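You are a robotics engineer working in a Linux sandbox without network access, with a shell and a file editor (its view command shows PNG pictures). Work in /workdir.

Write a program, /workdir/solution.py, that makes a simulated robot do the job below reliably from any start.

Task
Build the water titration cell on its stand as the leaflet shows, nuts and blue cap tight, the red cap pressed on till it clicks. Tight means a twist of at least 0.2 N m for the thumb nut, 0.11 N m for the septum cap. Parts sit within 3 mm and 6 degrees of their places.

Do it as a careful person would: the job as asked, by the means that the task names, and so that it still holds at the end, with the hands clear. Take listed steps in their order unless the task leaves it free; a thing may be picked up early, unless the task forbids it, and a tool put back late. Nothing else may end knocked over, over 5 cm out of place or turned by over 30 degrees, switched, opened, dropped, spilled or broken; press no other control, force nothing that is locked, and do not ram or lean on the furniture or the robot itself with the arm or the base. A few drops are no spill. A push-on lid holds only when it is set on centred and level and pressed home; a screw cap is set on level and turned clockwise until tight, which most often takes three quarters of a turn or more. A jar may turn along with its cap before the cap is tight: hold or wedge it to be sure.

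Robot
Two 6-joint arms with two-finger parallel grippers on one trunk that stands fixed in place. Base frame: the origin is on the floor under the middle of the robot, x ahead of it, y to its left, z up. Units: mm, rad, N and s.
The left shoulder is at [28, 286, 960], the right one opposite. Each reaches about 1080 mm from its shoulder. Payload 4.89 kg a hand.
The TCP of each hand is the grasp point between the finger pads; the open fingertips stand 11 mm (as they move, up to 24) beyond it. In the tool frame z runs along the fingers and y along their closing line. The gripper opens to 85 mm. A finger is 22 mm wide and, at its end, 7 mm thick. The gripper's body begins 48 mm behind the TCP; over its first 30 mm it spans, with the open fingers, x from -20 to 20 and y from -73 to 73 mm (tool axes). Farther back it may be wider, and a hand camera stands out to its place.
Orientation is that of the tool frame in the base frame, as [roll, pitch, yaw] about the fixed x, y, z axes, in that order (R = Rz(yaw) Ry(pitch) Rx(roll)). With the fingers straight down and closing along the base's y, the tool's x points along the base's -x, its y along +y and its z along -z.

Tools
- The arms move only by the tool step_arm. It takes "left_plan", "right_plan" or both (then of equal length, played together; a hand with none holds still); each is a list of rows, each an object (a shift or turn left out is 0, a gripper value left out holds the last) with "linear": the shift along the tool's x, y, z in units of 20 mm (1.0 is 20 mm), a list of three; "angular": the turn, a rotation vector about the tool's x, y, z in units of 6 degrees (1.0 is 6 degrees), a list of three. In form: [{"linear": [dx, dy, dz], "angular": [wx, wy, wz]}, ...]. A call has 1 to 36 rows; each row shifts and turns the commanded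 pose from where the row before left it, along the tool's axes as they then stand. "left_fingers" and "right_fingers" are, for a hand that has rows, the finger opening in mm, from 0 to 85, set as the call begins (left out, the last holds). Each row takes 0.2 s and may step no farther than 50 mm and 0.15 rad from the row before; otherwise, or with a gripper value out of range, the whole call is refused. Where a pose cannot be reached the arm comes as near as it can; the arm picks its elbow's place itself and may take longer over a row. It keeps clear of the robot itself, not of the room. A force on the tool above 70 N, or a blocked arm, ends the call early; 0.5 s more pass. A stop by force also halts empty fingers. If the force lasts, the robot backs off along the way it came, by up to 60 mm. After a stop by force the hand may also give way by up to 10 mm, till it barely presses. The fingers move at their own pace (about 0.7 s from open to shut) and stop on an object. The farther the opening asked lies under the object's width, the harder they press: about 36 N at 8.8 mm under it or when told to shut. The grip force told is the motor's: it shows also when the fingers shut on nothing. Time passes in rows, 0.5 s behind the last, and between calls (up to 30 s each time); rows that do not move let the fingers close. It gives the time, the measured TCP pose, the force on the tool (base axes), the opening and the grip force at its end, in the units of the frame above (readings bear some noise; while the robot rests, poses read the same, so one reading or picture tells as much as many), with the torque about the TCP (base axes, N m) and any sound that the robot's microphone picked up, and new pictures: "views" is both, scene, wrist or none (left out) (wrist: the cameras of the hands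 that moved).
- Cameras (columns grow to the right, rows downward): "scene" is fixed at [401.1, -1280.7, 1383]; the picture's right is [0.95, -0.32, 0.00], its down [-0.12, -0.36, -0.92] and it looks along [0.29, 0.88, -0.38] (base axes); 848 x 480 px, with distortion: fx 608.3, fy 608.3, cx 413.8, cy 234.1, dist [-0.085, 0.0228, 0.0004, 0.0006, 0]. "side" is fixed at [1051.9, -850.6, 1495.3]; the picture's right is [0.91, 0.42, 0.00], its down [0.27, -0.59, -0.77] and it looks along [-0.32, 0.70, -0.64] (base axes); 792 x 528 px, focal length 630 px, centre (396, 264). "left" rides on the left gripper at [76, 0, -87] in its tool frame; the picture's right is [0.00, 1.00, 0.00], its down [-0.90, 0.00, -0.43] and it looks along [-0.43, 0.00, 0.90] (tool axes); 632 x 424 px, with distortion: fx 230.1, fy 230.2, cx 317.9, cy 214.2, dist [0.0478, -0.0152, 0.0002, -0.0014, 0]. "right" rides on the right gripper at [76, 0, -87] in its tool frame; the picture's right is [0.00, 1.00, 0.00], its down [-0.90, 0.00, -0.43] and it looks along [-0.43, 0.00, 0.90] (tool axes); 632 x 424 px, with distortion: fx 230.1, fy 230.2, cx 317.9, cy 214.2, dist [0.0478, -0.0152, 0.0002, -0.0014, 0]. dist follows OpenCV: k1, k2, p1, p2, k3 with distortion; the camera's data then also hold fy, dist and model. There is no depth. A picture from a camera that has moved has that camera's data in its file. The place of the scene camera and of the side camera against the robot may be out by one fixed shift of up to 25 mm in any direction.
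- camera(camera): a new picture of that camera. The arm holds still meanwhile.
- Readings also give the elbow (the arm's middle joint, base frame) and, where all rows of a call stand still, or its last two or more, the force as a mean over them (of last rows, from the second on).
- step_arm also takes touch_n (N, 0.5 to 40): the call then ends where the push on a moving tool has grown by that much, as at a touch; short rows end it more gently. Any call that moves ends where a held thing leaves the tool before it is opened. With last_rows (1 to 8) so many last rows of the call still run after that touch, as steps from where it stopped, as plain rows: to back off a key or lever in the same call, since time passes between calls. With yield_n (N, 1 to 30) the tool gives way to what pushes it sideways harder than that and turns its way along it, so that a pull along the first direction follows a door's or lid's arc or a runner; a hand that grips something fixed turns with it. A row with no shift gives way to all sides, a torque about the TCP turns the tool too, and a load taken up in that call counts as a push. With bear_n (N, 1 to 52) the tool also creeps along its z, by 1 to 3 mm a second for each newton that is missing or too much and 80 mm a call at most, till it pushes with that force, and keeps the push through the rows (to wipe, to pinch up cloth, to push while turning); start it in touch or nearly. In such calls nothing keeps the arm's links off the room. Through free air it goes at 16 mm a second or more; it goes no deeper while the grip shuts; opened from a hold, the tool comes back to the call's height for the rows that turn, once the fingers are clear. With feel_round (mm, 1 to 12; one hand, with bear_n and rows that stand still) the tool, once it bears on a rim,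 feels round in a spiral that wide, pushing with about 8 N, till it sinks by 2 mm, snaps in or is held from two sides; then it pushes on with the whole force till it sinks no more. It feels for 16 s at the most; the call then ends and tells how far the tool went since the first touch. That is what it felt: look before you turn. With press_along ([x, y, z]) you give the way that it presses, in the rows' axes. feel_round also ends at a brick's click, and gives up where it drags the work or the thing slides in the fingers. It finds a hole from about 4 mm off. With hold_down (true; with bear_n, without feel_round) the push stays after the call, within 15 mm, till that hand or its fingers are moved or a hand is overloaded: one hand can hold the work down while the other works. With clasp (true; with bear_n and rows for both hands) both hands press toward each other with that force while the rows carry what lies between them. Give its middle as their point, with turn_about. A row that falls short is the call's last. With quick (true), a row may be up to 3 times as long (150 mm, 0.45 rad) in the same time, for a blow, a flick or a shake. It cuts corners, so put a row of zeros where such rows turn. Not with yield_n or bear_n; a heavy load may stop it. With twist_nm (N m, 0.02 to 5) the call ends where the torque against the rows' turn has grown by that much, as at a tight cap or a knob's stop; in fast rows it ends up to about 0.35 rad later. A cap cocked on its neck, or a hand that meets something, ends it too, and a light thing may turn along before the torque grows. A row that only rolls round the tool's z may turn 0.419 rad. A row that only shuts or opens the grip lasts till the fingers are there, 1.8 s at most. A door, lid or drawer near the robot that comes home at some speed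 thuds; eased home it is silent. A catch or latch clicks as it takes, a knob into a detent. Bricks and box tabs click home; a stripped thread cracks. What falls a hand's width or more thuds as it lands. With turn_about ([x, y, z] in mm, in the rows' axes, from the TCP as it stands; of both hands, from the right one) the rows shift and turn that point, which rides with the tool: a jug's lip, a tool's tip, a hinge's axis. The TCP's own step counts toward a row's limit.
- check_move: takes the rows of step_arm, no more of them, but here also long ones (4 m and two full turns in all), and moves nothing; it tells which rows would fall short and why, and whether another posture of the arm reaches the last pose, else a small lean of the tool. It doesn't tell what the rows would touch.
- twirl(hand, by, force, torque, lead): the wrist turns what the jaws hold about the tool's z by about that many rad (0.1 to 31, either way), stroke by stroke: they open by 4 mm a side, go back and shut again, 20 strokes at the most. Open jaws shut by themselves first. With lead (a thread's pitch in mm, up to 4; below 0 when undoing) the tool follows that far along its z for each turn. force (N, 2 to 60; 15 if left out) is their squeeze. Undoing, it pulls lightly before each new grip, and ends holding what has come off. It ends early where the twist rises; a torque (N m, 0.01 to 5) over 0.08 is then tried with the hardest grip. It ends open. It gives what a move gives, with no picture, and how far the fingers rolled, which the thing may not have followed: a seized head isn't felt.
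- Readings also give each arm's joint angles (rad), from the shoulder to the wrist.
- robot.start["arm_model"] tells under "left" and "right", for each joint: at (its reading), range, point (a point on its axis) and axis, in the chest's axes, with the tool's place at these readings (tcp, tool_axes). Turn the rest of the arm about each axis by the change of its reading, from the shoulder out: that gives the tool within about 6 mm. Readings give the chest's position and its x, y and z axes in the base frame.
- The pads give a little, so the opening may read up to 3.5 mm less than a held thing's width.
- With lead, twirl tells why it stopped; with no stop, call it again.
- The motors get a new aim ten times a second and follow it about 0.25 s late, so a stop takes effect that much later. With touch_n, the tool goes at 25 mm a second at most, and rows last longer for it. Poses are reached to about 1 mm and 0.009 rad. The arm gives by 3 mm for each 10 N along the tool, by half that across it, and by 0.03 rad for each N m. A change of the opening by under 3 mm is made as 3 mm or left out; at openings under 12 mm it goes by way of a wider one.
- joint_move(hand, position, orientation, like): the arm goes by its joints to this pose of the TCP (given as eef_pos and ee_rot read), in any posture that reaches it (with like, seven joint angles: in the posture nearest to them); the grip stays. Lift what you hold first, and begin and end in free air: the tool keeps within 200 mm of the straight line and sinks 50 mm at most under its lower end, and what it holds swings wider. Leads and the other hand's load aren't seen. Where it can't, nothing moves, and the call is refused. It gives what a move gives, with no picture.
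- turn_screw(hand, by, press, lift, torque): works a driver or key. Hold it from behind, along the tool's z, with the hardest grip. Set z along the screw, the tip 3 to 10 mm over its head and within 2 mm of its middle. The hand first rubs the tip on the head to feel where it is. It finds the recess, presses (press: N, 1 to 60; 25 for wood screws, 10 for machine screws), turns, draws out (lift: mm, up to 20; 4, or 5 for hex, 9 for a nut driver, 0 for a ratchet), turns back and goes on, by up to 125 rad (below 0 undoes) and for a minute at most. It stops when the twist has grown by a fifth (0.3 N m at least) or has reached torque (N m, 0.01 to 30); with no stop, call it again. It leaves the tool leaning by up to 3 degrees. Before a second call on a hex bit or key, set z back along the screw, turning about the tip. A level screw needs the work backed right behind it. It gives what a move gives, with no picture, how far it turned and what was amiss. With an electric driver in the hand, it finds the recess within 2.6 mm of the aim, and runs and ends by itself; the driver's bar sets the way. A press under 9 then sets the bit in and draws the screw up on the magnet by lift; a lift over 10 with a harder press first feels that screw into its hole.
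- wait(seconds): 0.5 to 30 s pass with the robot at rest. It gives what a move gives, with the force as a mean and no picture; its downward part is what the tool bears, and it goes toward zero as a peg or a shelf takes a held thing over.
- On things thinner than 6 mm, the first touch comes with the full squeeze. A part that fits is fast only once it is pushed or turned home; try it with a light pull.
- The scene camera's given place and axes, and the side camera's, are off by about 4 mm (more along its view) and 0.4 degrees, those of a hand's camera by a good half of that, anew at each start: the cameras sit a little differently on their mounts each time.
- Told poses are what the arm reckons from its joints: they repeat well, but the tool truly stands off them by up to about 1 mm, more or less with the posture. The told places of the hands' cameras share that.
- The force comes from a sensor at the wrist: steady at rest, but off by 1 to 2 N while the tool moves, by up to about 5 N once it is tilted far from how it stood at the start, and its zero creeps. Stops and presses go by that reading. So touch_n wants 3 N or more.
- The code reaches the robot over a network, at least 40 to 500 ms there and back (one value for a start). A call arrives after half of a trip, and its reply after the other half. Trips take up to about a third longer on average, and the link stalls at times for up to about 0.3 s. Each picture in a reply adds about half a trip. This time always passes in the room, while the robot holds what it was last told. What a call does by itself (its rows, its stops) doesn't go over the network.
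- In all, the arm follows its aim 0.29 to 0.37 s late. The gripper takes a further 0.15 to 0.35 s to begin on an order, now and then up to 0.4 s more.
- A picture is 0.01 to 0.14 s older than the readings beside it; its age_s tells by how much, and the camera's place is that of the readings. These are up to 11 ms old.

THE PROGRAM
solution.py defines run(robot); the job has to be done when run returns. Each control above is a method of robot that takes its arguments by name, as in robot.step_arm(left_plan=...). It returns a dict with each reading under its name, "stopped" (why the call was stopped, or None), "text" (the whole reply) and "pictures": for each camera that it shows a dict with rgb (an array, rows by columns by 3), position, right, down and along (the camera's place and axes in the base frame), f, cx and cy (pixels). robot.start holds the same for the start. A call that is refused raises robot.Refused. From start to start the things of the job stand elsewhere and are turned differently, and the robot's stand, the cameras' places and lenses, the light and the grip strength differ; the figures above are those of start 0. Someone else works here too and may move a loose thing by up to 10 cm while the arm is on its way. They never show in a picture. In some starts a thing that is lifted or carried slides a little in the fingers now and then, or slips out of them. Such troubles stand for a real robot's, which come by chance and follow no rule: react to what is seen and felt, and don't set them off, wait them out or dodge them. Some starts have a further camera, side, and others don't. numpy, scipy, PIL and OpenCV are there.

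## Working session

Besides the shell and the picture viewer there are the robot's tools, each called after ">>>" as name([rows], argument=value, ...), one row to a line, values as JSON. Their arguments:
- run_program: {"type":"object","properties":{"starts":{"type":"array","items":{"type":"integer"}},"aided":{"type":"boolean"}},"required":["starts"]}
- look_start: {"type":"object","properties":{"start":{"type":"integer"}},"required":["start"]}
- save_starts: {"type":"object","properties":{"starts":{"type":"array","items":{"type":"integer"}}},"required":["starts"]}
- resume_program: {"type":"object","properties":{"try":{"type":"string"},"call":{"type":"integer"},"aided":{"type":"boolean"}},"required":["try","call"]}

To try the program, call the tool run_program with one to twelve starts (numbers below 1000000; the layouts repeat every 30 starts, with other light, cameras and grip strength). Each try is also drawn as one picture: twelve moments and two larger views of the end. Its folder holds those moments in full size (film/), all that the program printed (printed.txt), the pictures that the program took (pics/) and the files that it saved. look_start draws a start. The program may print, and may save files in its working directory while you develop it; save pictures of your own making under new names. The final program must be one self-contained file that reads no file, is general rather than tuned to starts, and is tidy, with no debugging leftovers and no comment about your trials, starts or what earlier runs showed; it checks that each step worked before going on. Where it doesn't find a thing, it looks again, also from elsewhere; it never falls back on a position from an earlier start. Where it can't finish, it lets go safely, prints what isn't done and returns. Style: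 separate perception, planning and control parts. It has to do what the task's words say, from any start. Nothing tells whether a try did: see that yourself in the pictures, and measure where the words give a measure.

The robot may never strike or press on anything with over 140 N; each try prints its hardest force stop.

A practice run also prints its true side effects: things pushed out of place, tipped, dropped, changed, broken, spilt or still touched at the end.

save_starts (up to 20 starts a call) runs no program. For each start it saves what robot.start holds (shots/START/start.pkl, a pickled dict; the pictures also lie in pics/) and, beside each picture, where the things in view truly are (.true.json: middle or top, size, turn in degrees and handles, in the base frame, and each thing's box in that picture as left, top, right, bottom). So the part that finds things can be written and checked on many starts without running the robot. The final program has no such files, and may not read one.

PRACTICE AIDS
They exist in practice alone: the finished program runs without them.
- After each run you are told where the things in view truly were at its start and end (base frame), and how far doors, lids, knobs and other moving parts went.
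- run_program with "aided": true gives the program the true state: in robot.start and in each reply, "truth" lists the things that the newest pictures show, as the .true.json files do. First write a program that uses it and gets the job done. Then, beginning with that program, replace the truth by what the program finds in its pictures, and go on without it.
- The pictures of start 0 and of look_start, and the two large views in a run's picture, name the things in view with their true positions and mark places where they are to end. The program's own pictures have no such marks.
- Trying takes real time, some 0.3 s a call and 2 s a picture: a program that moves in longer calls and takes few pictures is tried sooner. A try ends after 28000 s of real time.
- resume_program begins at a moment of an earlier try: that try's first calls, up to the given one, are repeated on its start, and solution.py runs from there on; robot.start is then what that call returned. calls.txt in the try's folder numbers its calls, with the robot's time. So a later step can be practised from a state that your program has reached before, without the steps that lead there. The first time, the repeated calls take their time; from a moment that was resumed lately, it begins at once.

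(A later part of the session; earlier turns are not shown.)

```bash
cd /workdir/w && cat src/35_grasp.py src/40_arm.py src/50_job.py
```

```text
# A way to take a part from one pose to another. `hold` is the tool's pose in the part's frame, `width` the part's
# width between the pads and `opening` that of the jaws on the way down to it.
Transfer = collections.namedtuple('Transfer', 'cost hand hold source target width opening')
SPIN_STEP = 15 * DEG
LAYING_AIR = 6  # a part that is laid down may be let go this far above the bench


def spins(kind, T):
    """The poses that put a part in the same place as T does, and whose y axis is level."""
    if not is_round(kind):
        return [T]
    if is_lying(T):
        y = unit(np.cross(UP, T[:3, 2]))
        return [pose(T[:3, 3], np.column_stack([np.cross(side * y, T[:3, 2]), side * y, T[:3, 2]])) for side in (1, -1)]
    return [T @ pose(axes=rot_z(a)) for a in np.arange(0, 2 * np.pi - 0.01, SPIN_STEP)]


def best_hold(grip, tilt, floors, seated):
    """The tool's pose on a part at this tilt from its axis, and the length of the contact.

    The fingertips stay above each floor (a normal and a level in the part's frame) and, if the part is to be
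    seated, above the gripped stretch's lower end.
    """
    axes = leaning(0, tilt)
    x, z = np.meshgrid(np.arange(-grip.aside, grip.aside + 0.1, 1), np.arange(grip.low - 12, grip.high + 12, 0.5))
    tips = np.column_stack([x.ravel(), 0 * x.ravel(), z.ravel()])
    edge = tips[:, None] + np.linspace(-11, 11, 12)[:, None] * axes[:, 0]
    allowed = np.ones(len(tips), bool)
    for normal, level in floors:
        allowed &= (edge @ normal).min(1) >= level + 1.3
    if seated:
        allowed &= ((edge[..., 2] >= grip.low) | (np.abs(edge[..., 0]) > grip.ledge + 1)).all(1)
    line = (np.outer(np.arange(grip.low + 0.25, grip.high, 0.5), UP) - tips[:, None]) @ axes
    inset = np.minimum(np.minimum(11 - np.abs(line[..., 0]), -line[..., 2]), 26 + line[..., 2])
    contact = 0.5 * ramp(inset, 0, 2.5).sum(1) * allowed
    merit = np.minimum(contact, 22) + 0.02 * np.clip(inset, 0, 8).sum(1) * allowed - 0.02 * np.abs(tips[:, 0])
    merit -= 0.01 * np.abs(tips[:, 2] - (grip.low + grip.high) / 2)
    k = merit.argmax()
    return pose(tips[k] - finger_tip(grip.width) * axes[:, 2], axes), contact[k]


def holds(kind, grip, source, target, seated):
    """The holds across a part that suit it at both ends of a transfer, each with its cost and width."""
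    leans = [np.arctan2(-T[2, 0], T[2, 2]) for T in (source, target)]
    angles = leans[1] + np.radians([0, 8, -8, 15, -15, 22, -22, 30, -30, 38, -38, 45, -45, 52, -52])
    for angle, clear in itertools.product(angles, (0, 3.5) if grip.low < 4 else (0,)):
        tilts = [abs(np.angle(np.exp(1j * (angle - lean)))) / DEG for lean in leans]
        if max(tilts) > (31 if seated and kind not in CANNOT_STAND else 56):
            continue
        floors = [(T[2, :3], (SHAPES[kind].cloud @ T[2, :3]).min() + by)
                  for T, by in ((source, clear), (target, -LAYING_AIR * (is_lying(target) and not seated)))]
        hold, contact = best_hold(grip, angle, floors, seated and kind != 'stirrer')
        if contact < 1.8:
            continue
        cost = (tilts[0] + (3 if seated else 1) * tilts[1]) / 30 + 6 / contact + 0.1 * clear
        if kind == 'cover':
            for yaw in (45, 135, 225, 315):
                yield cost, pose((*grip.at, 0), rot_z(yaw * DEG)) @ hold, grip.width
        else:
            for side in (1, -1)[:1 + (grip.at[1] > 0)]:
                yield cost, shifted(hold, (0, side * grip.at[1], 0)), grip.width


def end_holds(kind, source):
    """The holds on the two ends of a lying part."""
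    shape = SHAPES[kind]
    width = np.ptp(shape.cloud @ source[:3, :3].T @ unit(source[:3, 2] * (1, 1, 0)))
    for tilt, aside in itertools.product((0, 15, -15), (0, 7, -7)) if width < 72 else ():
        axes = leaning(np.arctan2(source[1, 1], source[0, 1]), tilt * DEG)
        tip = apply(source, shape.middle + (0, aside, 0))
        tip[2] = BENCH + 1 + 11 * np.sin(abs(tilt) * DEG)
        hold = inverse(source) @ pose(tip - finger_tip(width) * axes[:, 2], axes)
        yield 2 + abs(tilt) / 15 + abs(aside) / 7, hold, width


def all_holds(kind, source, target, seated):
    """A lying part that is only moved to another spot may also be held in a spare way."""
    yield from holds(kind, GRIPS[kind], source, target, seated)
    if not seated and is_lying(source) and source[2, 0] * target[2, 0] > 0.5:
        yield from end_holds(kind, source)
        if kind in SPARE_GRIPS:
            yield from holds(kind, SPARE_GRIPS[kind], source, target, seated)


class Site:
    """One end of a transfer: the poses that the part may have there, and what is around it.

    `supports` are the things that the fingertips come close to by design; `rise` is the straight way up from there.
    """

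    def __init__(self, poses, obstacles, supports, rise, sweep=0):
        self.poses, self.room, self.supports = poses, Room(obstacles), Room(supports)
        self.rise, self.sweep = rise, sweep

    def cost(self, hand, T, opening):
        """What it costs to have the tool at T; infinite if it cannot get there."""
        q = joints(hand, T)
        if q is None or joints(hand, shifted(T, UP * self.rise)) is None or lowest(T, opening) < 0.6:
            return np.inf
        if apply(T, hand_corners(opening)[10:])[..., 2].min() < BENCH + 8 or self.room.arm_gap(hand, T) < 12:
            return np.inf
        gap = 12.0
        for lift in (0, 12, 30, 55):
            raised = shifted(T, UP * lift)
            gap = min(gap, self.room.hand_gap(raised, opening, gap))
            if gap < 1.5 or self.supports.hand_gap(raised, opening, 2.0) < 0.3:
                return np.inf
        return 8 / gap + 0.25 * abs(q[5]) + 0.3 * (q[2] < 0.4)

    def best(self, hand, hold, opening):
        """The cheapest of the part's poses for this hold. A part to be screwed needs room for a stroke."""
        costs = np.array([self.cost(hand, T @ hold, opening) for T in self.poses])
        costs = np.max([np.roll(costs, k) for k in range(self.sweep + 1)], axis=0)
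        return costs.min(), self.poses[costs.argmin()]


def plan_transfer(kind, source, target, hand_costs, seated):
    """The cheapest way to take a part from one site to the other, or None."""
    def postures_at(site):
        groups = {}
        for T in site.poses:
            groups.setdefault(round(np.arctan2(-T[2, 0], T[2, 2]) / (np.pi / 2)) % 4, []).append(T)
        for poses in groups.values():
            part = copy.copy(site)
            part.poses = poses
            yield part

    options = [(cost + hand_cost + (5 - margin) / 2, hand, hold, a, b, width, width + 2 * margin)
               for a in postures_at(source) for b in postures_at(target)
               for cost, hold, width in all_holds(kind, a.poses[0], b.poses[0], seated)
               for hand, hand_cost in hand_costs.items() for margin in (5, 2.5)]
    best = Transfer(np.inf, *[None] * 6)
    for cost, hand, hold, a, b, width, opening in sorted(options, key=lambda option: option[0]):
        if cost + 1.4 >= best.cost:
            break
        there, start = a.best(hand, hold, opening)
        if cost + there + 0.7 < best.cost:
            here, end = b.best(hand, hold, width + 6)
            if cost + there + here < best.cost:
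                best = Transfer(cost + there + here, hand, hold, start, end, width, opening)
    return best if best.hand else None


def other_hand(hand):
    return HANDS[1 - HANDS.index(hand)]


def pick_site(scene, part):
    supports = scene.supports(part)
    return Site(spins(part.kind, part.pose), scene.clouds(part, *supports), [thing.cloud for thing in supports],
                40 if supports else 12)


def hover_height(step):
    """How far above its place a part is held for aiming."""
    return 60 if step.kind == 'stirrer' else step.entry + 25


def nearest_spin(kind, place, T):
    """The pose that puts a part in its place with the least turn from T."""
    if kind == 'stirrer' and place[:3, 2] @ T[:3, 2] < 0:
        place = turned(place, rot_z(np.pi), apply(place, SHAPES[kind].middle))
    if not is_round(kind):
        return place
    rest = place[:3, :3].T @ T[:3, :3]
    return place @ pose(axes=rot_z(np.arctan2(rest[1, 0] - rest[0, 1], rest[0, 0] + rest[1, 1])))


def seat_site(scene, step):
    """The site of a step's place."""
    place = shifted(scene.place_of(step), UP * step.drop)
    poses = spins(step.kind, place)
    if step.kind == 'stirrer':
        poses += spins(step.kind, turned(place, rot_z(np.pi), apply(place, SHAPES['stirrer'].middle)))
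    supports = [part for part in scene.parts if part.fitted and part.kind in ('cover', step.host)]
    return Site(poses, scene.clouds(scene.part_for(step), *supports), [part.cloud for part in supports],
                hover_height(step), 6 if step.twist else 0)


def free_spots(scene, part, count=6):
    """Spots on the bench that have room around them and are easy to reach, the best first."""
    grid = apply(scene.stand.pose, [(x, y, 0) for x in range(-480, 481, 30) for y in range(-180, 121, 30)])
    points = np.vstack([cloud[::4] for cloud in scene.clouds(part)])
    room = (cdist(grid[:, :2], points[:, :2]) - 0.5 * np.minimum(points[:, 2] - BENCH, 120)).min(1)
    reach = np.min([np.abs(np.linalg.norm((grid - shoulder(hand))[:, :2], axis=1) - 700) for hand in HANDS], 0)
    merit = np.minimum(room, 110) - 0.15 * reach - 0.07 * np.linalg.norm(grid - part.middle, axis=1)
    spots = []
    for spot in grid[np.argsort(-merit)]:
        if len(spots) < count and all(np.linalg.norm(spot - other) > 70 for other in spots):
            spots.append(spot * (1, 1, 0))
    return spots


def plan_fitting(scene, step, hand_costs):
    """A way to take a step's part straight to its place, or None."""
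    return plan_transfer(step.kind, pick_site(scene, scene.part_for(step)), seat_site(scene, step), hand_costs, True)


def plan_staging(scene, part, step, hand_costs):
    """A way to stand a step's part on a free spot or else to lay it there, so that it can be taken on; or None."""
    kind, source, clouds, spots = part.kind, pick_site(scene, part), scene.clouds(part), free_spots(scene, part)

    def site(axes, spot):
        return Site(spins(kind, shifted(on_bench(part.shape, axes), spot)), clouds, [], 30)

    def take_on(source, spot):
        if kind in CANNOT_STAND:
            return plan_transfer(kind, source, seat_site(scene, step), hand_costs, True)
        return plan_transfer(kind, source, site(np.eye(3), spot), hand_costs, False)

    for spot in spots if kind not in CANNOT_STAND else ():
        transfer = take_on(source, spot)
        if transfer:
            return transfer
    tilt = np.arccos(part.pose[2, 2]) if is_lying(part.pose) else np.pi / 2
    for yaw, spot, hand in itertools.product((180, 135, 225), spots, HANDS):
        axes = rot_z(bearing(hand, spot) + yaw * DEG) @ rot_y(tilt)
        transfer = plan_transfer(kind, source, site(axes, spot + UP * LAYING_AIR), hand_costs, False)
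        if transfer and take_on(site(axes, spot), spot):
            return transfer
    if part.pose[2, 2] < -0.7 and np.linalg.norm((spots[0] - part.middle)[:2]) > 40:
        return plan_transfer(kind, source, site(rot_x(np.pi), spots[0]), hand_costs, False)
    return None


def plan_dragging(scene, part):
    """How to drag or roll a low part away from what it lies against: the hand, the pose in which its shut fingertips
    rest on the part, and their way from there. None if there is no room for that.
    """
    room, cloud = Room(scene.clouds(part, *scene.supports(part))), part.cloud
    if np.ptp(cloud[:, 2]) > 30:
        return None
    top = cloud[cloud[:, 2] > cloud[:, 2].max() - 1.5].mean(0) * (1, 1, 0) + UP * cloud[:, 2].max()
    ways = circle(8) @ rot_z(np.arctan2(part.pose[1, 2], part.pose[0, 2])).T
    ways = sorted(ways, key=lambda way: -sum(np.sqrt(room.gap_of_points(cloud + by * way, 0, 60)) for by in (8, 20, 35)))
    site = Site([], scene.clouds(part), [], 30)
    for way, ahead, tilt, yaw, hand in itertools.product(ways[:3], (-4, 0, 4), (0, 15, -15), (0, 180, 90, 270), HANDS):
        axes = leaning(np.arctan2(way[1], way[0]) + yaw * DEG, 0) @ rot_x(tilt * DEG)
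        T = pose(top + ahead * way - axes[:, 2] * finger_tip(0), axes)
        if all(site.cost(hand, shifted(T, by * way), 0) < np.inf for by in (0, 18, 35)):
            return hand, T, 35 * way
    return None


# ======================================================================================================
# Control
# ======================================================================================================

class Trouble(Exception):
    """A step did not go as planned."""


class Arm:
    """One arm with its gripper and camera. `aim` follows the pose that the robot was last told."""

    GIVE = np.array([0.2, 0.2, 0.35])  # mm per N along the tool's axes

    def __init__(self, robot, hand):
        self.robot, self.hand = robot, hand
        self.camera, self.pads = Camera(), None
        self.take(robot.start)
        self.aim = self.pose
        self.from_camera = inverse(camera_pose(robot.start['pictures'][hand])) @ self.pose
        self.clicked = False

    def take(self, reply):
        self.reply = reply
        self.pose = pose(reply[self.hand + '_eef_pos'],
                         Rotation.from_euler('xyz', reply[self.hand + '_ee_rot']).as_matrix())
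        self.opening = reply[self.hand + '_grip_width']
        self.force = np.array(reply.get(self.hand + '_mean force', reply[self.hand + '_wrist_force']), float)
        self.torque = np.array(reply[self.hand + '_torque'], float)

    def play(self, poses, still=0, fingers=None, **options):
        """Runs through the poses, one row each if they are close enough; returns why it was stopped, or None."""
        poses = [T for A, B in zip([self.aim] + poses, poses) for T in between(A, B, 48, 0.145)]
        poses += [poses[-1] if poses else self.aim] * still
        if fingers is not None:
            options[self.hand + '_fingers'] = float(np.clip(fingers, 0, 85))
        for first in range(0, len(poses), 36):
            part = poses[first:first + 36]
            steps = [untwist(inverse(A) @ B) for A, B in zip([self.aim] + part, part)]
            rows = [{'linear': (s[:3] / 20).tolist(), 'angular': (s[3:] / (6 * DEG)).tolist()} for s in steps]
            try:
                self.take(self.robot.step_arm(**{self.hand + '_plan': rows}, **options))
            except self.robot.Refused as refusal:
                raise Trouble(f'a move was refused: {refusal}') from refusal
            self.clicked |= bool(re.search('heard:.*(click|snap)', self.reply['text']))
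            self.aim = part[-1]
            trace(self, options)
            if self.reply['stopped']:
                self.aim = self.pose
                return self.reply['stopped']
        return None

    def line(self, goal, step, **options):
        return self.play(between(self.aim, goal, step, 0.13), **options)

    def follow(self, poses, **options):
        """A move through free air. If the arm falls a little short, it is sent on to the last pose."""
        goal = poses[-1]
        for _ in range(3):
            stopped = self.play(poses, still=2, **options)
            short = np.linalg.norm(self.pose[:3, 3] - goal[:3, 3])
            self.aim = self.pose
            if stopped or short > 40:
                raise Trouble(f'the {self.hand} arm did not get through: {stopped or "it fell short"}')
            if short < 3:
                return
            poses = between(self.aim, goal, 5, 0.05)

    def rise(self, by, **options):
        """Straight up, as far as the arm reaches."""
        self.follow([within_reach(self.hand, T) for T in between(self.aim, shifted(self.aim, UP * by), 12, 1)], **options)

    def settle(self, goal, within=0.5):
        """A short, careful move through free air, corrected till the measured pose is the goal."""
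        for _ in range(2):
            off = untwist(inverse(self.pose) @ goal)
            if np.linalg.norm(off[:3]) < within and np.linalg.norm(off[3:]) < 0.007:
                return
            if self.line(self.aim @ inverse(self.pose) @ goal, 5, still=1, touch_n=6):
                raise Trouble(f'the {self.hand} hand met something')

    def lower(self, height, step=5.0, touch=4):
        """Straight down to this height of the TCP. Returns whether a touch stopped it: twice, to rule out noise."""
        for _ in range(5):
            before = self.pose[2, 3]
            if not self.line(shifted(self.aim, UP * (height - before)), step, touch_n=touch):
                return False
            if before - self.pose[2, 3] < 1.5:
                break
            step = 1.5 if self.pose[2, 3] - height < 20 else step
        return True

    def give(self, force):
        """How far the arm gives under a force."""
        axes = self.pose[:3, :3]
        return axes @ (self.GIVE * (force @ axes))

    def torque_about(self, point):
        """The torque on the tool about the upright through a point."""
        return self.torque[2] + np.cross(self.pose[:3, 3] - point, self.force)[2] / 1000

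    def feel_round(self, width, force):
        """Feels for a hole under the held part, and pushes the part in."""
        self.play([], still=2, feel_round=width, bear_n=force, press_along=(-UP @ self.aim[:3, :3]).tolist())
        self.aim = self.pose

    def push(self, force, zero, floor):
        """From a touch, pushes straight down with this force, but no deeper than the height `floor`."""
        for _ in range(8):
            missing = UP * force - (self.force - zero)
            if missing[2] < 0.1 * force or self.pose[2, 3] < floor:
                break
            missing *= min(1, 25 / missing[2])
            if self.line(shifted(self.aim, -self.give(missing)), 1.5, still=3):
                break

    def ease(self, zero):
        """Takes the load off the hand without moving it."""
        self.line(shifted(self.aim, self.give(self.force - zero)), 3)

    def jaws(self, opening):
        self.play([], still=4, fingers=opening)
        if opening and self.opening < opening - 2:
            self.play([], still=5)

    def look(self):
        picture = self.robot.camera(camera=self.hand)['pictures'][self.hand]
        self.pose = camera_pose(picture) @ self.from_camera
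        view = HandView(picture, self.camera, self.pose, self.opening)
        if self.pads is None:
            self.pads = calibrate_by_pads(view)
            view = HandView(picture, self.camera, self.pose, self.opening)
        keep(self, picture)
        return view


# ======================================================================================================
# The job
# ======================================================================================================

# Where the camera is held to look over the bench: x and y in the stand's frame, and its turn in degrees.
SURVEY = [(-400, -170, 0), (-370, 10, 25), (-150, 0, -25), (-140, -180, 0),
          (110, -180, 0), (120, 0, 25), (340, 10, -25), (360, -170, 0)]
SECOND_SURVEY = [(460, -90, 30), (420, 60, 0), (240, -100, -20), (230, 40, 10), (0, -160, 30),
                 (-240, 40, -10), (-260, -100, 20), (-440, 60, 0), (-470, -90, -30)]


TRIES = 6


class Bench:
    """The two arms at the bench: moving about and looking. One arm works while the other rests."""

    def __init__(self, robot):
        self.robot = robot
        self.arms = {hand: Arm(robot, hand) for hand in HANDS}
        self.scene = Scene()
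        self.busy = None

    def room(self, arm, *but):
        return Room(self.scene.clouds(*but) + [resting_cloud(other_hand(arm.hand))])

    def travel(self, arm, goal, opening=None, part=None):
        """Goes over everything to the goal, with a part in the hand or else with the jaws set to `opening`."""
        load = apply(inverse(arm.pose), part.cloud) if part else None
        trip = self.room(arm, part), arm.hand, arm.aim, goal, max(round(arm.opening), opening or 0), load
        way = part and low_route(*trip)
        if part and not way: log('   no low route')  # dev
        way = way or route(*trip)
        if way is None:
            raise Trouble(f'the {arm.hand} arm has no way to get there')
        arm.follow(way, fingers=opening)

    def rest(self, arm):
        if np.linalg.norm(untwist(inverse(arm.pose) @ resting(arm.hand))[:3]) > 20:
            self.travel(arm, resting(arm.hand))

    def use(self, hand):
        if self.busy != hand:
            self.rest(self.arms[other_hand(hand)])
            self.busy = hand
        return self.arms[hand]

    def look_from(self, eye, yaw):
        """A picture from about this place or, if there is no room, from higher up, by the hand that gets there more easily."""
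        axes = leaning(heading(self.scene.stand.pose) + np.pi / 2 + yaw, 0)
        wanted = pose(eye - axes @ CAMERA[:3, 3], axes)
        goals = {hand: within_reach(hand, wanted) for hand in HANDS}
        hand = min(HANDS, key=lambda hand: apart(goals[hand], wanted) + 0.1 * np.linalg.norm(eye - shoulder(hand))
                   + 1e4 * (joints(hand, goals[hand]) is None))
        arm = self.use(hand)
        room, goal = self.room(arm), goals[hand]
        while room.gap(hand, goal, 85) < 15 and goal[2, 3] < BENCH + 330:
            goal = within_reach(hand, shifted(goal, UP * 15))
        self.travel(arm, goal, 85)
        return arm.look()

    def look_over(self, spots, height):
        return [self.look_from(apply(self.scene.stand.pose, (x, y, height)), yaw * DEG) for x, y, yaw in spots]

    def find_stand(self):
        """The fixed cameras tell where the stand may be, and a look from high above confirms it."""
        scene = self.scene
        fixed = [View(picture, Camera()) for name, picture in self.robot.start['pictures'].items() if name not in HANDS]
        area = pose((720, -150, BENCH)), (-430, -750), (430, 750)
        guessed = sorted((found for view in fixed for found in search('stand', [view], area)), key=lambda found: -found[0])
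        for _, T in guessed:
            scene.stand.pose = T
            view = self.look_from(apply(T, (0, -130, 400)), 0)
            if scene.locate(scene.stand, [view], around(T[:3, 3], 200)):
                return
        raise Trouble('the stand cannot be found')

    def survey(self):
        scene = self.scene
        self.find_stand()
        scene.leaflet.pose = scene.stand.pose @ pose((0, 220, 0), rot_x(64 * DEG))
        views = self.look_over(SURVEY, 305)
        scene.leaflet.pose = None
        scene.locate(scene.stand, views, around(scene.stand.pose[:3, 3], 90))
        scene.leaflet.pose = find_leaflet(views, scene.stand.pose)
        for thing in (scene.holder, *scene.parts):
            scene.locate(thing, views)
        if any(thing.pose is None for thing in (scene.holder, *scene.parts)):
            views += self.look_over(SECOND_SURVEY, 320)
            for thing in (scene.holder, *scene.parts):
                thing.sure = thing.sure or scene.locate(thing, views)
        self.calibrate(views)

    def look_closely(self, point):
        """Pictures of a point from three sides, from as low as the things round it allow."""
        ahead = heading(self.scene.stand.pose) + np.pi / 2
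        return [self.look_from(point + rot_z(ahead + yaw) @ (25, 0, 0) + UP * 175, yaw) for yaw in (-0.9, 0, 0.9)]

    def find(self, part):
        """Looks for a part round where it last was, then all over the bench, then from other places.

        Whatever may be the part is examined from close by.
        """
        scene, last, views = self.scene, part.pose, []
        part.pose, examined = None, []
        rounds = [(SURVEY, 320, None), (SECOND_SURVEY, 320, None)]
        if last is not None:
            x, y, _ = apply(inverse(scene.stand.pose), apply(last, part.shape.middle))
            spots = [(x + dx, min(y, 30) + dy, yaw) for dx, dy, yaw in ((60, -60, 20), (0, 30, 0), (-60, -60, -20))]
            rounds.insert(0, (spots, 300, around(last[:3, 3], 200)))
        for spots, height, area in rounds:
            views += self.look_over(spots, height)
            scene.review(views)
            enough = len(examined) + 3
            for match, T in scene.candidates(part, views, area, True):
                point = apply(T, part.shape.middle)
                if match < 0.25 or len(examined) == enough:
                    break
                if all(np.linalg.norm(point - other) > 20 for _, _, other in examined):
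                    views += self.look_closely(point) if part.shape.small else []
                    found = scene.candidates(part, views, around(point, 30 + part.shape.extent), True)
                    examined.append((*(found[0] if found else (0, T)), point))
                    if examined[-1][0] > 0.47:
                        return scene.note(part, examined[-1][1])
        match, T, _ = max(examined, key=lambda item: item[0], default=(0, None, None))
        if match < 0.3:
            raise Trouble(f'the {part.kind} cannot be found')
        return scene.note(part, T)

    def calibrate(self, views):
        """Corrects the hand cameras by how the things and the finger pads appear from different places."""
        things = self.scene.things(self.scene.leaflet)
        for arm in [arm for arm in self.arms.values() if arm.pads] * 2:
            items = [(thing.shape, thing.pose, nearest_views(views, thing.middle, 4), resting_doubt(thing)) for thing in things]
            poses = fit(items + [arm.pads], (2, 1.5), self.scene.others(), arm.camera)
            for thing, T in zip(things, poses):
                thing.pose = T
```

```bash
cd /workdir && grep -v '^#' runs/022_start6/log.txt | grep -n -A60 'PLAN drain' | cut -c1-220 | head -70
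```

```text
1020:PLAN drain right 2.0 tilt [2, 0] hold [ 0.   0.  96.6] 22
1021-   #807 1791s r [ 745.5 -284.1  885.7] off [-0.4 -0.3  0.1] F [ 0.4 -1.2 -2.4] T [0.18 0.03 0.05] w 21.8 0.1 {'fingers': 22.0}  
1022-   shot 50
1023-   seen drain [-0.52 -1.94 -0.05] 0.49
1024-   #809 1793s r [ 746.3 -283.1  885.7] off [ 0.1  0.  -0. ] F [-0.5 -1.1 -2. ] T [ 0.15 -0.1   0.05] w 21.8 0.0 {'touch_n': 6}  
1025-   #810 1796s r [ 746.2 -282.6  844.5] off [ 0.   0.5 -0.1] F [-0.5 -1.7 -2.1] T [ 0.23 -0.1   0.03] w 21.8 0.1 {'touch_n': 4}  
1026-   #811 1797s r [ 745.9 -282.6  840.4] off [-0.3  0.5 -0.3] F [-1.1 -1.  -2. ] T [ 0.15 -0.19  0.05] w 21.8 0.1 {'touch_n': 3}  
1027-   #812 1800s r [ 745.9 -282.6  840.5] off [-0.3  0.5 -0.2] F [-0.8 -1.  -1.7] T [ 0.18 -0.14  0.05] w 11.8 32.7 {'fingers': 0.0}  
1028-   #813 1802s r [ 745.9 -282.6  884.7] off [-0.3  0.5 -1. ] F [-0.2 -0.9 -2.5] T [ 0.15 -0.04  0.05] w 11.8 32.6   
1029-   #814 1810s r [ 749.    49.5 1005.1] off [-0.5  0.4 -0.4] F [ 0.1 -1.4 -2.2] T [ 0.26 -0.03  0.04] w 11.8 33.1   
1030-   shot 51
1031-   in hand [array([ 0. , -0.2, -0. ]), array([-0.1, -0.2, -2.9])] [array([-1. , -0.1, -0. ]), array([-1.1, -2.9, -0. ])] [0.39 0.51]
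1032-   TRUE drain [ 1.5 -1.1 -0.7] tilt 2
1033-   mark [-0.47  0.43] 0.7 0.78
1034-   mark [-0.14  1.05] 0.7 0.7
1035-   #816 1812s r [ 750.4   48.7 1005.1] off [ 0.  -0.7 -0. ] F [-0.2 -1.1 -1.8] T [ 0.14 -0.03  0.05] w 11.8 32.9 {'touch_n': 6}  
1036-   #817 1813s r [ 749.8   50.8 1005.1] off [-0.2  0.3 -0.1] F [-0.2 -0.9 -2.2] T [ 0.13 -0.05  0.04] w 11.8 32.4 {'touch_n': 6}  
1037-   #818 1815s r [750.1  50.5 984.1] off [ 0.1  0.  -0.4] F [-0.1 -0.5 -2. ] T [ 0.07 -0.02  0.05] w 11.8 32.6 {'touch_n': 4}  
1038-   #819 1816s r [750.4  49.5 984.6] off [ 0.4 -0.3 -0.3] F [-0.2 -0.7 -2.1] T [ 0.12 -0.04  0.04] w 11.5 32.9 {'touch_n': 6}  
1039-   #820 1818s r [750.6  49.6 980.7] off [ 0.6 -0.2 73.9] F [-0.8 -1.2 -1.3] T [ 0.18 -0.11  0.06] w 11.5 32.7 {'touch_n': 4} stopped in row 4 (right hand): touch 
1040-   #821 1819s r [750.4  49.6 980.7] off [-0.2  0.  74.2] F [-0.7 -1.1 -1.1] T [ 0.16 -0.07  0.06] w 11.5 32.6 {'touch_n': 4} stopped in row 3 (right hand): touch 
1041-   LEFT drain 70.2 of 70
1042-   #822 1837s r [749.   46.4 979. ] off [-1.4 -3.2 -1.7] F [-0.5 -1.1  5.5] T [0.18 0.12 0.01] w 11.8 33.0 {'feel_round': 3, 'bear_n': 14, 'press_along': [0.0, -0.02, 1.0]}  ['the right tool went since the first tou
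1043-   LEFT after feeling 68.5
1044-   AIM drain right yaw -121 vision [-0.14  1.05] final [-1.11 -1.3 ] force [-0.61  0.33  7.71]
1045-   #823 1839s r [ 749.8   45.9 1000.7] off [ 0.8 -0.5 -4.8] F [-0.2 -1.1 -2.8] T [ 0.2  -0.03  0.02] w 11.8 32.6   
1046-   #824 1840s r [ 749.3   47.1 1006.1] off [0.3 0.7 0.6] F [ 0.  -0.8 -2.8] T [ 0.13 -0.01  0.04] w 11.8 32.9   
1047-   shot 52
1048-   in hand [array([0.1, 0.8, 0. ]), array([-4.7,  0. ,  0.2])] [array([1. , 0.4, 0. ]), array([-0.1, -6.6, -0.2])] [0.38 0.09]
1049-   TRUE drain [2.  0.3 1.6] tilt 6
1050-   mark [-0.62  0.66] 0.29 0.82
1051-   mark [-0.17  1.43] 0.29 0.69
1052-   #826 1842s r [ 749.5   48.4 1006. ] off [-0.6 -0.6 -0.1] F [ 0.1 -1.4 -2.4] T [ 0.19 -0.01  0.01] w 11.8 32.4 {'touch_n': 6}  
1053-   #827 1844s r [ 749.9   50.4 1005.6] off [-0.4 -0.  -0.4] F [-0.1 -1.3 -2.4] T [ 0.17 -0.03  0.04] w 11.8 32.6 {'touch_n': 6}  
1054-   #828 1846s r [749.7  50.4 984.7] off [-0.6 -0.  -0.2] F [-0.2 -0.9 -2.1] T [ 0.12 -0.04  0.03] w 11.8 33.2 {'touch_n': 4}  
1055-   #829 1847s r [749.8  50.2 984.6] off [-0.5  0.4 -0.1] F [-0.1 -0.8 -2.1] T [ 0.1  -0.02  0.03] w 11.8 33.3 {'touch_n': 6}  
1056-   #830 1849s r [749.9  50.2 979.1] off [-0.4  0.4 72.5] F [ 0.  -0.9 -1.3] T [ 0.14 -0.05  0.04] w 11.8 33.0 {'touch_n': 4} stopped in row 5 (right hand): touch 
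1057-   #831 1850s r [749.7  50.1 979.1] off [-0.2 -0.1 72.6] F [-0.2 -1.  -1.4] T [ 0.14 -0.09  0.05] w 11.8 32.9 {'touch_n': 4} stopped in row 3 (right hand): touch 
1058-   LEFT drain 68.6 of 70
1059-   #832 1868s r [749.4  49.8 976.8] off [-0.3 -0.3 -2.3] F [-0.5 -1.2  5.4] T [0.26 0.01 0.03] w 11.8 33.0 {'feel_round': 4, 'bear_n': 14, 'press_along': [0.01, -0.0, 1.0]}  ['the right tool went since the first tou
1060-   LEFT after feeling 66.3
1061-   AIM drain right yaw -121 vision [-0.17  1.43] final [-0.23  1.93] force [-0.5  -0.45  8.17]
1062-   #833 1870s r [ 749.4   49.8 1001.6] off [ 0.   0.  -3.9] F [ 0.  -0.9 -2.4] T [0.12 0.   0.03] w 11.8 32.5   
1063-   #834 1871s r [ 750.    50.2 1005.3] off [ 0.6  0.4 -0.2] F [-0.4 -1.1 -2.6] T [ 0.16 -0.09  0.03] w 11.8 32.5   
1064-   shot 53
1065-   in hand [array([-0.2, -0.4, -0. ]), array([ 8.9,  0. , -9.9])] [array([-0.6, -0.6, -0. ]), array([ 0.3, -2.7, -0. ])] [0.34 0.5 ]
1066-   TRUE drain [ 2.7 -1.4  4.1] tilt 7
1067-   mark [-0.22  0.94] -0.05 0.85
1068-   mark [-0.17  1.17] -0.05 0.72
1069-   #836 1873s r [ 750.1   48.7 1005.7] off [-0.5 -0.6  0.4] F [ 0.1 -0.7 -2.5] T [0.11 0.   0.03] w 11.8 32.6 {'touch_n': 6}  
1070-   #837 1874s r [ 750.5   50.  1004.5] off [-0.2 -0.7 -0.5] F [ 0.2 -1.1 -2.5] T [0.13 0.03 0.03] w 11.8 32.7 {'touch_n': 6}  
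1071-   #838 1876s r [750.8  49.9 984.8] off [ 0.1 -0.8 -0.2] F [-0.2 -0.8 -2.2] T [ 0.12 -0.05  0.05] w 11.8 32.7 {'touch_n': 4}  
1072-   #839 1878s r [750.8  50.  984.5] off [ 0.7 -0.9 -0.2] F [-0.3 -0.4 -2.3] T [ 0.06 -0.06  0.04] w 11.8 32.3 {'touch_n': 6}  
1073-   #840 1879s r [749.6  50.3 984.7] off [ 0.  -0.7  0. ] F [ 0.5 -1.2 -1.9] T [0.17 0.05 0.03] w 11.8 33.0 {'touch_n': 6}  
1074-   #841 1881s r [749.4  50.4 977. ] off [-0.2 -0.6 70.5] F [ 0.  -1.5 -1.1] T [ 0.24 -0.04  0.02] w 11.8 32.9 {'touch_n': 4} stopped in row 6 (right hand): touch 
1075-   #842 1882s r [749.2  50.3 977. ] off [-0.2 -0.1 70.5] F [-0.2 -1.4 -1.1] T [ 0.2  -0.04  0.01] w 11.8 32.9 {'touch_n': 4} stopped in row 3 (right hand): touch 
1076-   LEFT drain 66.5 of 70
1077-   #843 1895s r [743.4  51.4 950.8] off [ -5.8   1.1 -26.2] F [-0.6 -1.2  5.3] T [ 0.2  -0.04  0.05] w 11.5 32.7 {'feel_round': 5, 'bear_n': 14, 'press_along': [-0.0, -0.02, 1.0]} stopped in row 2 (right hand): it s
1078-   LEFT after feeling 40.3
1079-   AIM drain right yaw -120 vision [-0.17  1.17] final [-7.15  3.52] force [-0.19 -0.04  7.92]
1080-   #844 1897s r [ 743.8   51.2 1005. ] off [ 0.4 -0.2 -0.5] F [-0.2 -0.9 -2.6] T [ 0.02 -0.03  0.02] w 11.5 33.4   
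--
1088:PLAN drain right 2.0 tilt [1, 0] hold [ 0.   0.  96.6] 22
1089-   #851 1918s r [ 746.6 -282.9  885.6] off [0.4 0.3 0. ] F [-0.1 -0.8 -2.4] T [ 0.17 -0.04  0.04] w 21.5 0.1 {'fingers': 22.0}  
1090-   shot 54
1091-   seen drain [-0.75 -1.46 -0.03] 0.01
1092-TROUBLE the drain is not where it was
1093-   #853 1920s r [ 746.6 -283.   885.7] off [ 0.  -0.1  0.1] F [-0.4 -0.7 -2.4] T [ 0.08 -0.1   0.03] w 21.5 0.1   
1094-   #854 1922s r [ 746.6 -282.9  885.7] off [0.  0.  0.1] F [-0.5 -0.8 -2.2] T [ 0.12 -0.06  0.05] w 25.5 0.1 {'fingers': 25.5}  
1095-   #855 1924s r [ 746.4 -283.1  930.2] off [-0.2 -0.2 -0.4] F [ 0.1 -0.8 -2.7] T [0.12 0.07 0.02] w 25.5 0.0   
```

```bash
cd /workdir && grep -v '^#' runs/022_start18/log.txt | grep -n -A60 'PLAN drain' | cut -c1-220 | head -60; cat w/dev.py; cat w/exp11.py
```

```text
863:PLAN drain right 2.1 tilt [2, 0] hold [ 0.   0.  96.6] 22
864-   #667 1519s r [ 868.9 -330.4  886.3] off [-0.  -0.3  0.9] F [0.1 0.5 0.8] T [-0.1  -0.01 -0.02] w 22.1 0.0 {'fingers': 22.0}  
865-   shot 35
866-   seen drain [-6.99  0.5   0.24] 0.56
867-TROUBLE the drain is not where it was
868-   #669 1521s r [ 868.9 -330.3  886.3] off [0.  0.1 0. ] F [0.  0.6 0.8] T [-0.08  0.01 -0.03] w 22.1 0.0   
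869-   #670 1523s r [ 868.9 -330.3  886.3] off [0.  0.1 0. ] F [0.  0.6 0.8] T [-0.12  0.04 -0.02] w 25.9 0.1 {'fingers': 26.1}  
870-   #671 1525s r [ 869.  -330.2  931. ] off [ 0.1  0.2 -0.3] F [-0.3  0.5  1. ] T [-0.1  -0.01 -0.03] w 25.9 0.1   
871-   #672 1527s r [ 861.8 -364.2  953.1] off [ 0.1 -0.5  0.1] F [-0.2  0.2  0.4] T [-0.07 -0.03 -0.03] w 85.1 0.1 {'fingers': 85.0}  
872-   shot 36
873-   #674 1529s r [ 941.9 -328.6  952.9] off [ 0.2  0.5 -0.1] F [-0.2  0.6  1.2] T [-0.07 -0.1  -0.01] w 85.1 0.1 {'fingers': 85.0}  
874-   shot 37
875-   #676 1531s r [ 861.5 -295.7  952.7] off [-0.3  0.  -0.3] F [-0.   0.3  0.5] T [-0.05  0.06  0.  ] w 85.1 0.1 {'fingers': 85.0}  
876-   shot 38
877-   locate drain [(0.54, array([ 869., -330.,  788.]), 1.0), (0.15, array([ 673., -463.,  788.]), 1.0)]
878-   #678 1535s r [ 932.1 -409.5  876.6] off [ 0.1 -0.5  0.6] F [0.3 0.5 0.2] T [-0.09 -0.06 -0.03] w 85.1 0.0 {'fingers': 85.0}  
879-   shot 39
880-   #680 1538s r [ 961.3 -329.6  876. ] off [ 0.4 -0.2  0. ] F [ 0.3 -0.   0.8] T [ 0.04  0.06 -0.03] w 85.1 0.2 {'fingers': 85.0}  
881-   shot 40
882-   #682 1541s r [ 932.  -250.7  875.3] off [-0.1  0.  -0.7] F [0.2 0.6 0.2] T [-0.11  0.01 -0.01] w 85.1 0.0 {'fingers': 85.0}  
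883-   shot 41
884-   locate drain [(0.62, array([ 869., -329.,  788.]), 1.0), (0.05, array([ 871., -282.,  788.]), 1.0)]
885:PLAN drain right 2.1 tilt [1, 0] hold [ 0.   0.  96.6] 22
886-   #684 1544s r [ 869.2 -329.3  885.4] off [-0.6  0.3 -0.2] F [0.  0.4 0.5] T [-0.07  0.01 -0.02] w 22.4 0.0 {'fingers': 22.0}  
887-   shot 42
888-   seen drain [0.25 0.9  0.  ] 0.55
889-   #686 1546s r [ 869.7 -330.1  885.7] off [ 0.1 -0.2  0.3] F [0.2 0.2 0.7] T [-0.05  0.04 -0.01] w 22.4 0.0 {'touch_n': 6}  
890-   #687 1548s r [ 870.2 -330.2  844. ] off [ 0.6 -0.3 -0.3] F [-0.6  0.7  0.9] T [-0.1  -0.08 -0.01] w 22.4 0.1 {'touch_n': 4}  
891-   #688 1550s r [ 869.9 -330.2  845.1] off [ 1.1 -0.5  0.2] F [-0.1  1.1  0.2] T [-0.16 -0.02  0.  ] w 22.4 0.1 {'touch_n': 6}  
892-   #689 1551s r [ 869.8 -329.8  840.7] off [ 1.  -0.1  0.3] F [-0.1  0.1  0.7] T [-0.02  0.    0.  ] w 22.4 0.1 {'touch_n': 3}  
893-   #690 1554s r [ 869.8 -329.9  840.6] off [ 1.  -0.2  0.2] F [-0.2  0.4  0.6] T [-0.07  0.01  0.  ] w 12.0 35.2 {'fingers': 0.0}  
894-   #691 1556s r [ 870.  -329.9  885. ] off [ 1.2 -0.2 -0.4] F [-0.3  0.3  0.7] T [-0.05 -0.02 -0.02] w 12.0 34.8   
895-   #692 1562s r [ 801.   -49.2 1004.6] off [ 0.5  1.1 -1. ] F [-0.4  0.   0.8] T [ 0.02 -0.04 -0.01] w 12.0 35.0   
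896-   shot 43
897-   in hand [array([ 0., -0., -0.]), array([ 9.2, -0. , -7.6])] [array([ 1.2,  0.1, -0. ]), array([-0. , -9.1, -0. ])] [0.28 0.42]
898-   TRUE drain [1.2 0.4 0. ] tilt 3
899-   mark [-0.2  -0.93] 0.13 0.71
900-   mark [-0.47 -0.31] 0.13 0.63
901-   #694 1564s r [ 798.3  -48.8 1004.5] off [-0.5  0.5 -0.1] F [0.  0.2 0.6] T [-0.03 -0.02 -0.02] w 12.0 34.5 {'touch_n': 6}  
902-   #695 1565s r [ 799.3  -51.  1004.4] off [-0.1 -0.4 -0.3] F [-0.3  0.1  1.2] T [-0.02 -0.06 -0.01] w 12.0 34.9 {'touch_n': 6}  
903-   #696 1567s r [799.1 -51.1 985.1] off [-0.3 -0.5  0.2] F [-0.2  0.3  1. ] T [-0.02 -0.03 -0.01] w 12.0 34.6 {'touch_n': 4}  
904-   #697 1568s r [799.  -50.  984.3] off [-0.3 -0.3 -0.1] F [-0.1  0.   1.4] T [ 0.01  0.   -0.03] w 12.0 34.1 {'touch_n': 6}  
905-   #698 1569s r [799.  -49.9 980.7] off [-0.3 -0.2 74. ] F [-0.3  0.9  1. ] T [-0.11 -0.04 -0.01] w 12.0 34.8 {'touch_n': 4} stopped in row 5 (right hand): touch 
906-   #699 1571s r [798.9 -50.  980.7] off [-0.1 -0.1 74.1] F [-0.5  0.5  0.9] T [-0.06 -0.06 -0.02] w 12.0 34.9 {'touch_n': 4} stopped in row 3 (right hand): touch 
907-   LEFT drain 70.1 of 70
908-   #700 1588s r [797.7 -51.7 978.5] off [-1.2 -1.7 -2.2] F [-0.1  0.   8.5] T [-0.18 -0.16 -0.03] w 11.5 34.9 {'feel_round': 3, 'bear_n': 14, 'press_along': [0.0, 0.01, 1.0]}  ['the right tool went since the first to
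909-   LEFT after feeling 67.9
910-   AIM drain right yaw -121 vision [-0.47 -0.31] final [-1.19 -2.21] force [0.29 0.03 7.69]
911-   #701 1590s r [ 797.1  -51.7 1001.2] off [-0.6  0.  -4.4] F [-0.4  0.6  0.8] T [-0.1  -0.03 -0.02] w 11.5 35.0   
912-   #702 1592s r [ 797.6  -51.8 1005.9] off [-0.1 -0.1  0.3] F [-0.3  0.3  0.8] T [-0.04 -0.04 -0.03] w 11.5 34.7   
913-   shot 44
914-   in hand [array([ 0.3, -0.2,  0. ]), array([ 9.9, -0.1,  2. ])] [array([-0.4,  0.6, -0. ]), array([ 0.3, -2.8,  0.1])] [0.21 0.25]
915-   TRUE drain [2.4 1.  2.6] tilt 5
916-   mark [-0.23 -0.43] 0.28 0.78
917-   mark [ 0.2  -0.53] 0.28 0.64
918-   #704 1593s r [ 799.   -50.3 1005.9] off [-0.2 -0.  -0. ] F [-0.6 -0.1  0.2] T [ 0.01 -0.09  0.  ] w 11.5 35.3 {'touch_n': 6}  
919-   #705 1595s r [799.7 -50.  984.3] off [ 0.5  0.3 -0.3] F [-0.1  0.4  0.7] T [-0.07 -0.01 -0.01] w 11.5 34.6 {'touch_n': 4}  
920-   #706 1596s r [799.8 -51.5 984.2] off [ 1.  -0.  -0.7] F [-0.1  0.   1.1] T [ 0.01 -0.01  0.  ] w 11.5 35.1 {'touch_n': 6}  
921-   #707 1598s r [799.  -50.9 985. ] off [ 0.7  0.3 -0.3] F [-0.2  0.4  0.9] T [-0.03 -0.03 -0.01] w 11.5 34.9 {'touch_n': 6}  
922-   #708 1599s r [798.8 -51.  978.4] off [ 0.5  0.2 71.5] F [-0.3  0.8  1.2] T [-0.09 -0.05 -0.01] w 11.5 34.7 {'touch_n': 4} stopped in row 5 (right hand): touch 


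import pickle, time, base64, zlib
np.set_printoptions(precision=2, suppress=True, linewidth=200, legacy='1.25' if np.__version__ >= '2' else False)
LOG = open('log.txt', 'w')
SHOT = [0]
CALLS = [0]
STATE = None
T0 = time.process_time()
def log(*a): print(*a, file=LOG, flush=True)
class Counted:
    def __init__(self, robot): self._r = robot; self.start = robot.start; self.Refused = robot.Refused
    def __getattr__(self, name):
        def call(**kw):
            r = getattr(self._r, name)(**kw); CALLS[0] += 1
            if 'truth' in r: Counted.truth = r['truth']
            return r
        return call
def trace(arm, options):
    r = arm.reply; extra = [l for l in r['text'].split('\n') if l and not l.startswith(('left', 'right', 'chest', 'time_s', 'stopped', 'pictures'))]
    opt = {k.split('_')[-1] if 'fingers' in k else k: np.round(v, 2).tolist() for k, v in options.items()}
    log(f"   #{CALLS[0]} {r['time_s']:.0f}s {arm.hand[0]}", arm.pose[:3, 3].round(1), 'off', (arm.pose[:3, 3] - arm.aim[:3, 3]).round(1), 'F', arm.force.round(1), 'T', arm.torque, 'w', arm.opening, r[arm.hand + '_grip_force'], opt or '', (r['stopped'] or '').split(';')[0].replace('the force on the tool changed by as much as was asked', 'touch')[:160], extra or '')
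def keep(arm, picture):
    SHOT[0] += 1
    p = dict(picture); p['png'] = cv2.imencode('.png', p.pop('rgb'))[1]
    with open('views.pkl', 'ab') as f: pickle.dump(dict(n=SHOT[0], hand=arm.hand, picture=p, tool=arm.pose, opening=arm.opening, mount=arm.camera.mount.copy(), neutral=arm.camera.neutral, time=arm.reply['time_s'], things=[(t.kind, t.pose, t.fitted, t.in_hand) for t in JOB[0].scene.things()]), f)
    log('   shot', SHOT[0])
JOB = [None]
def checkpoint(job, tag):
    sc = job.scene
    st = dict(tag=tag, call=CALLS[0], things=[{k: v for k, v in t.__dict__.items() if k != 'shape'} for t in (sc.stand, sc.leaflet, sc.holder, *sc.parts)], busy=job.busy,
              arms={h: (a.aim, a.camera.mount, a.camera.neutral, a.pads is not None) for h, a in job.arms.items()})
    def plain(x):
        if isinstance(x, np.ndarray): return {'nd': x.tolist()}
        if isinstance(x, dict): return {k: plain(v) for k, v in x.items()}
        if isinstance(x, (list, tuple)): return [plain(v) for v in x]
        return x.item() if isinstance(x, np.generic) else x
    with open('state.txt', 'a') as f: f.write(repr(plain(st)) + '\n')
    log('== checkpoint', tag, 'call', CALLS[0], f'cpu {time.process_time() - T0:.0f}')
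def restore(job):
    JOB[0] = job
    if STATE is None: return False
    def rich(x):
        if isinstance(x, dict): return np.array(x['nd']) if 'nd' in x else {k: rich(v) for k, v in x.items()}
        return [rich(v) for v in x] if isinstance(x, list) else x
    st = rich(STATE); sc = job.scene; CALLS[0] = st['call']; job.busy = st['busy']
    for t, d in zip((sc.stand, sc.leaflet, sc.holder, *sc.parts), st['things']): t.__dict__.update(d)
    for h, (aim, mount, neutral, pads) in st['arms'].items():
        a = job.arms[h]; a.aim, a.camera.mount, a.camera.neutral = aim, mount, neutral
        if pads: a.pads = (pad_shape(85), np.eye(4), [], np.zeros(6))
    return True

TRUE_NAMES = {'cell': 'titration cell', 'stirrer': 'cell stirrer', 'seal ring': 'seal ring', 'cover': 'cell cover', 'septum': 'septum', 'bush': 'electrode bush', 'stopper': 'bored stopper', 'indicator': 'indicator electrode', 'drain': 'drain tube', 'generator': 'generator electrode', 'drying tube': 'drying tube', 'nut': 'thumb nut', 'blue cap': 'septum cap', 'red cap': 'drying tube cap'}
def log_truth(shape, T, axes=np.eye(3)):
    kind = next(k for k, s in SHAPES.items() if s is shape); m = apply(T, shape.middle)
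    ts = [t for t in getattr(Counted, 'truth', []) if t.get('name') == TRUE_NAMES[kind]]
    if ts:
        t = min(ts, key=lambda t: np.linalg.norm(np.array(t['centre']) - m))
        log('   TRUE', kind, ((np.array(t['centre']) - m) @ axes).round(1), 'tilt', t.get('tilt'))
def run(robot):
    job = Builder(Counted(robot))
    try:
        job.build()
        print('finished')
    except Trouble as trouble:
        log('TROUBLE final', trouble); print('gave up:', trouble)
```

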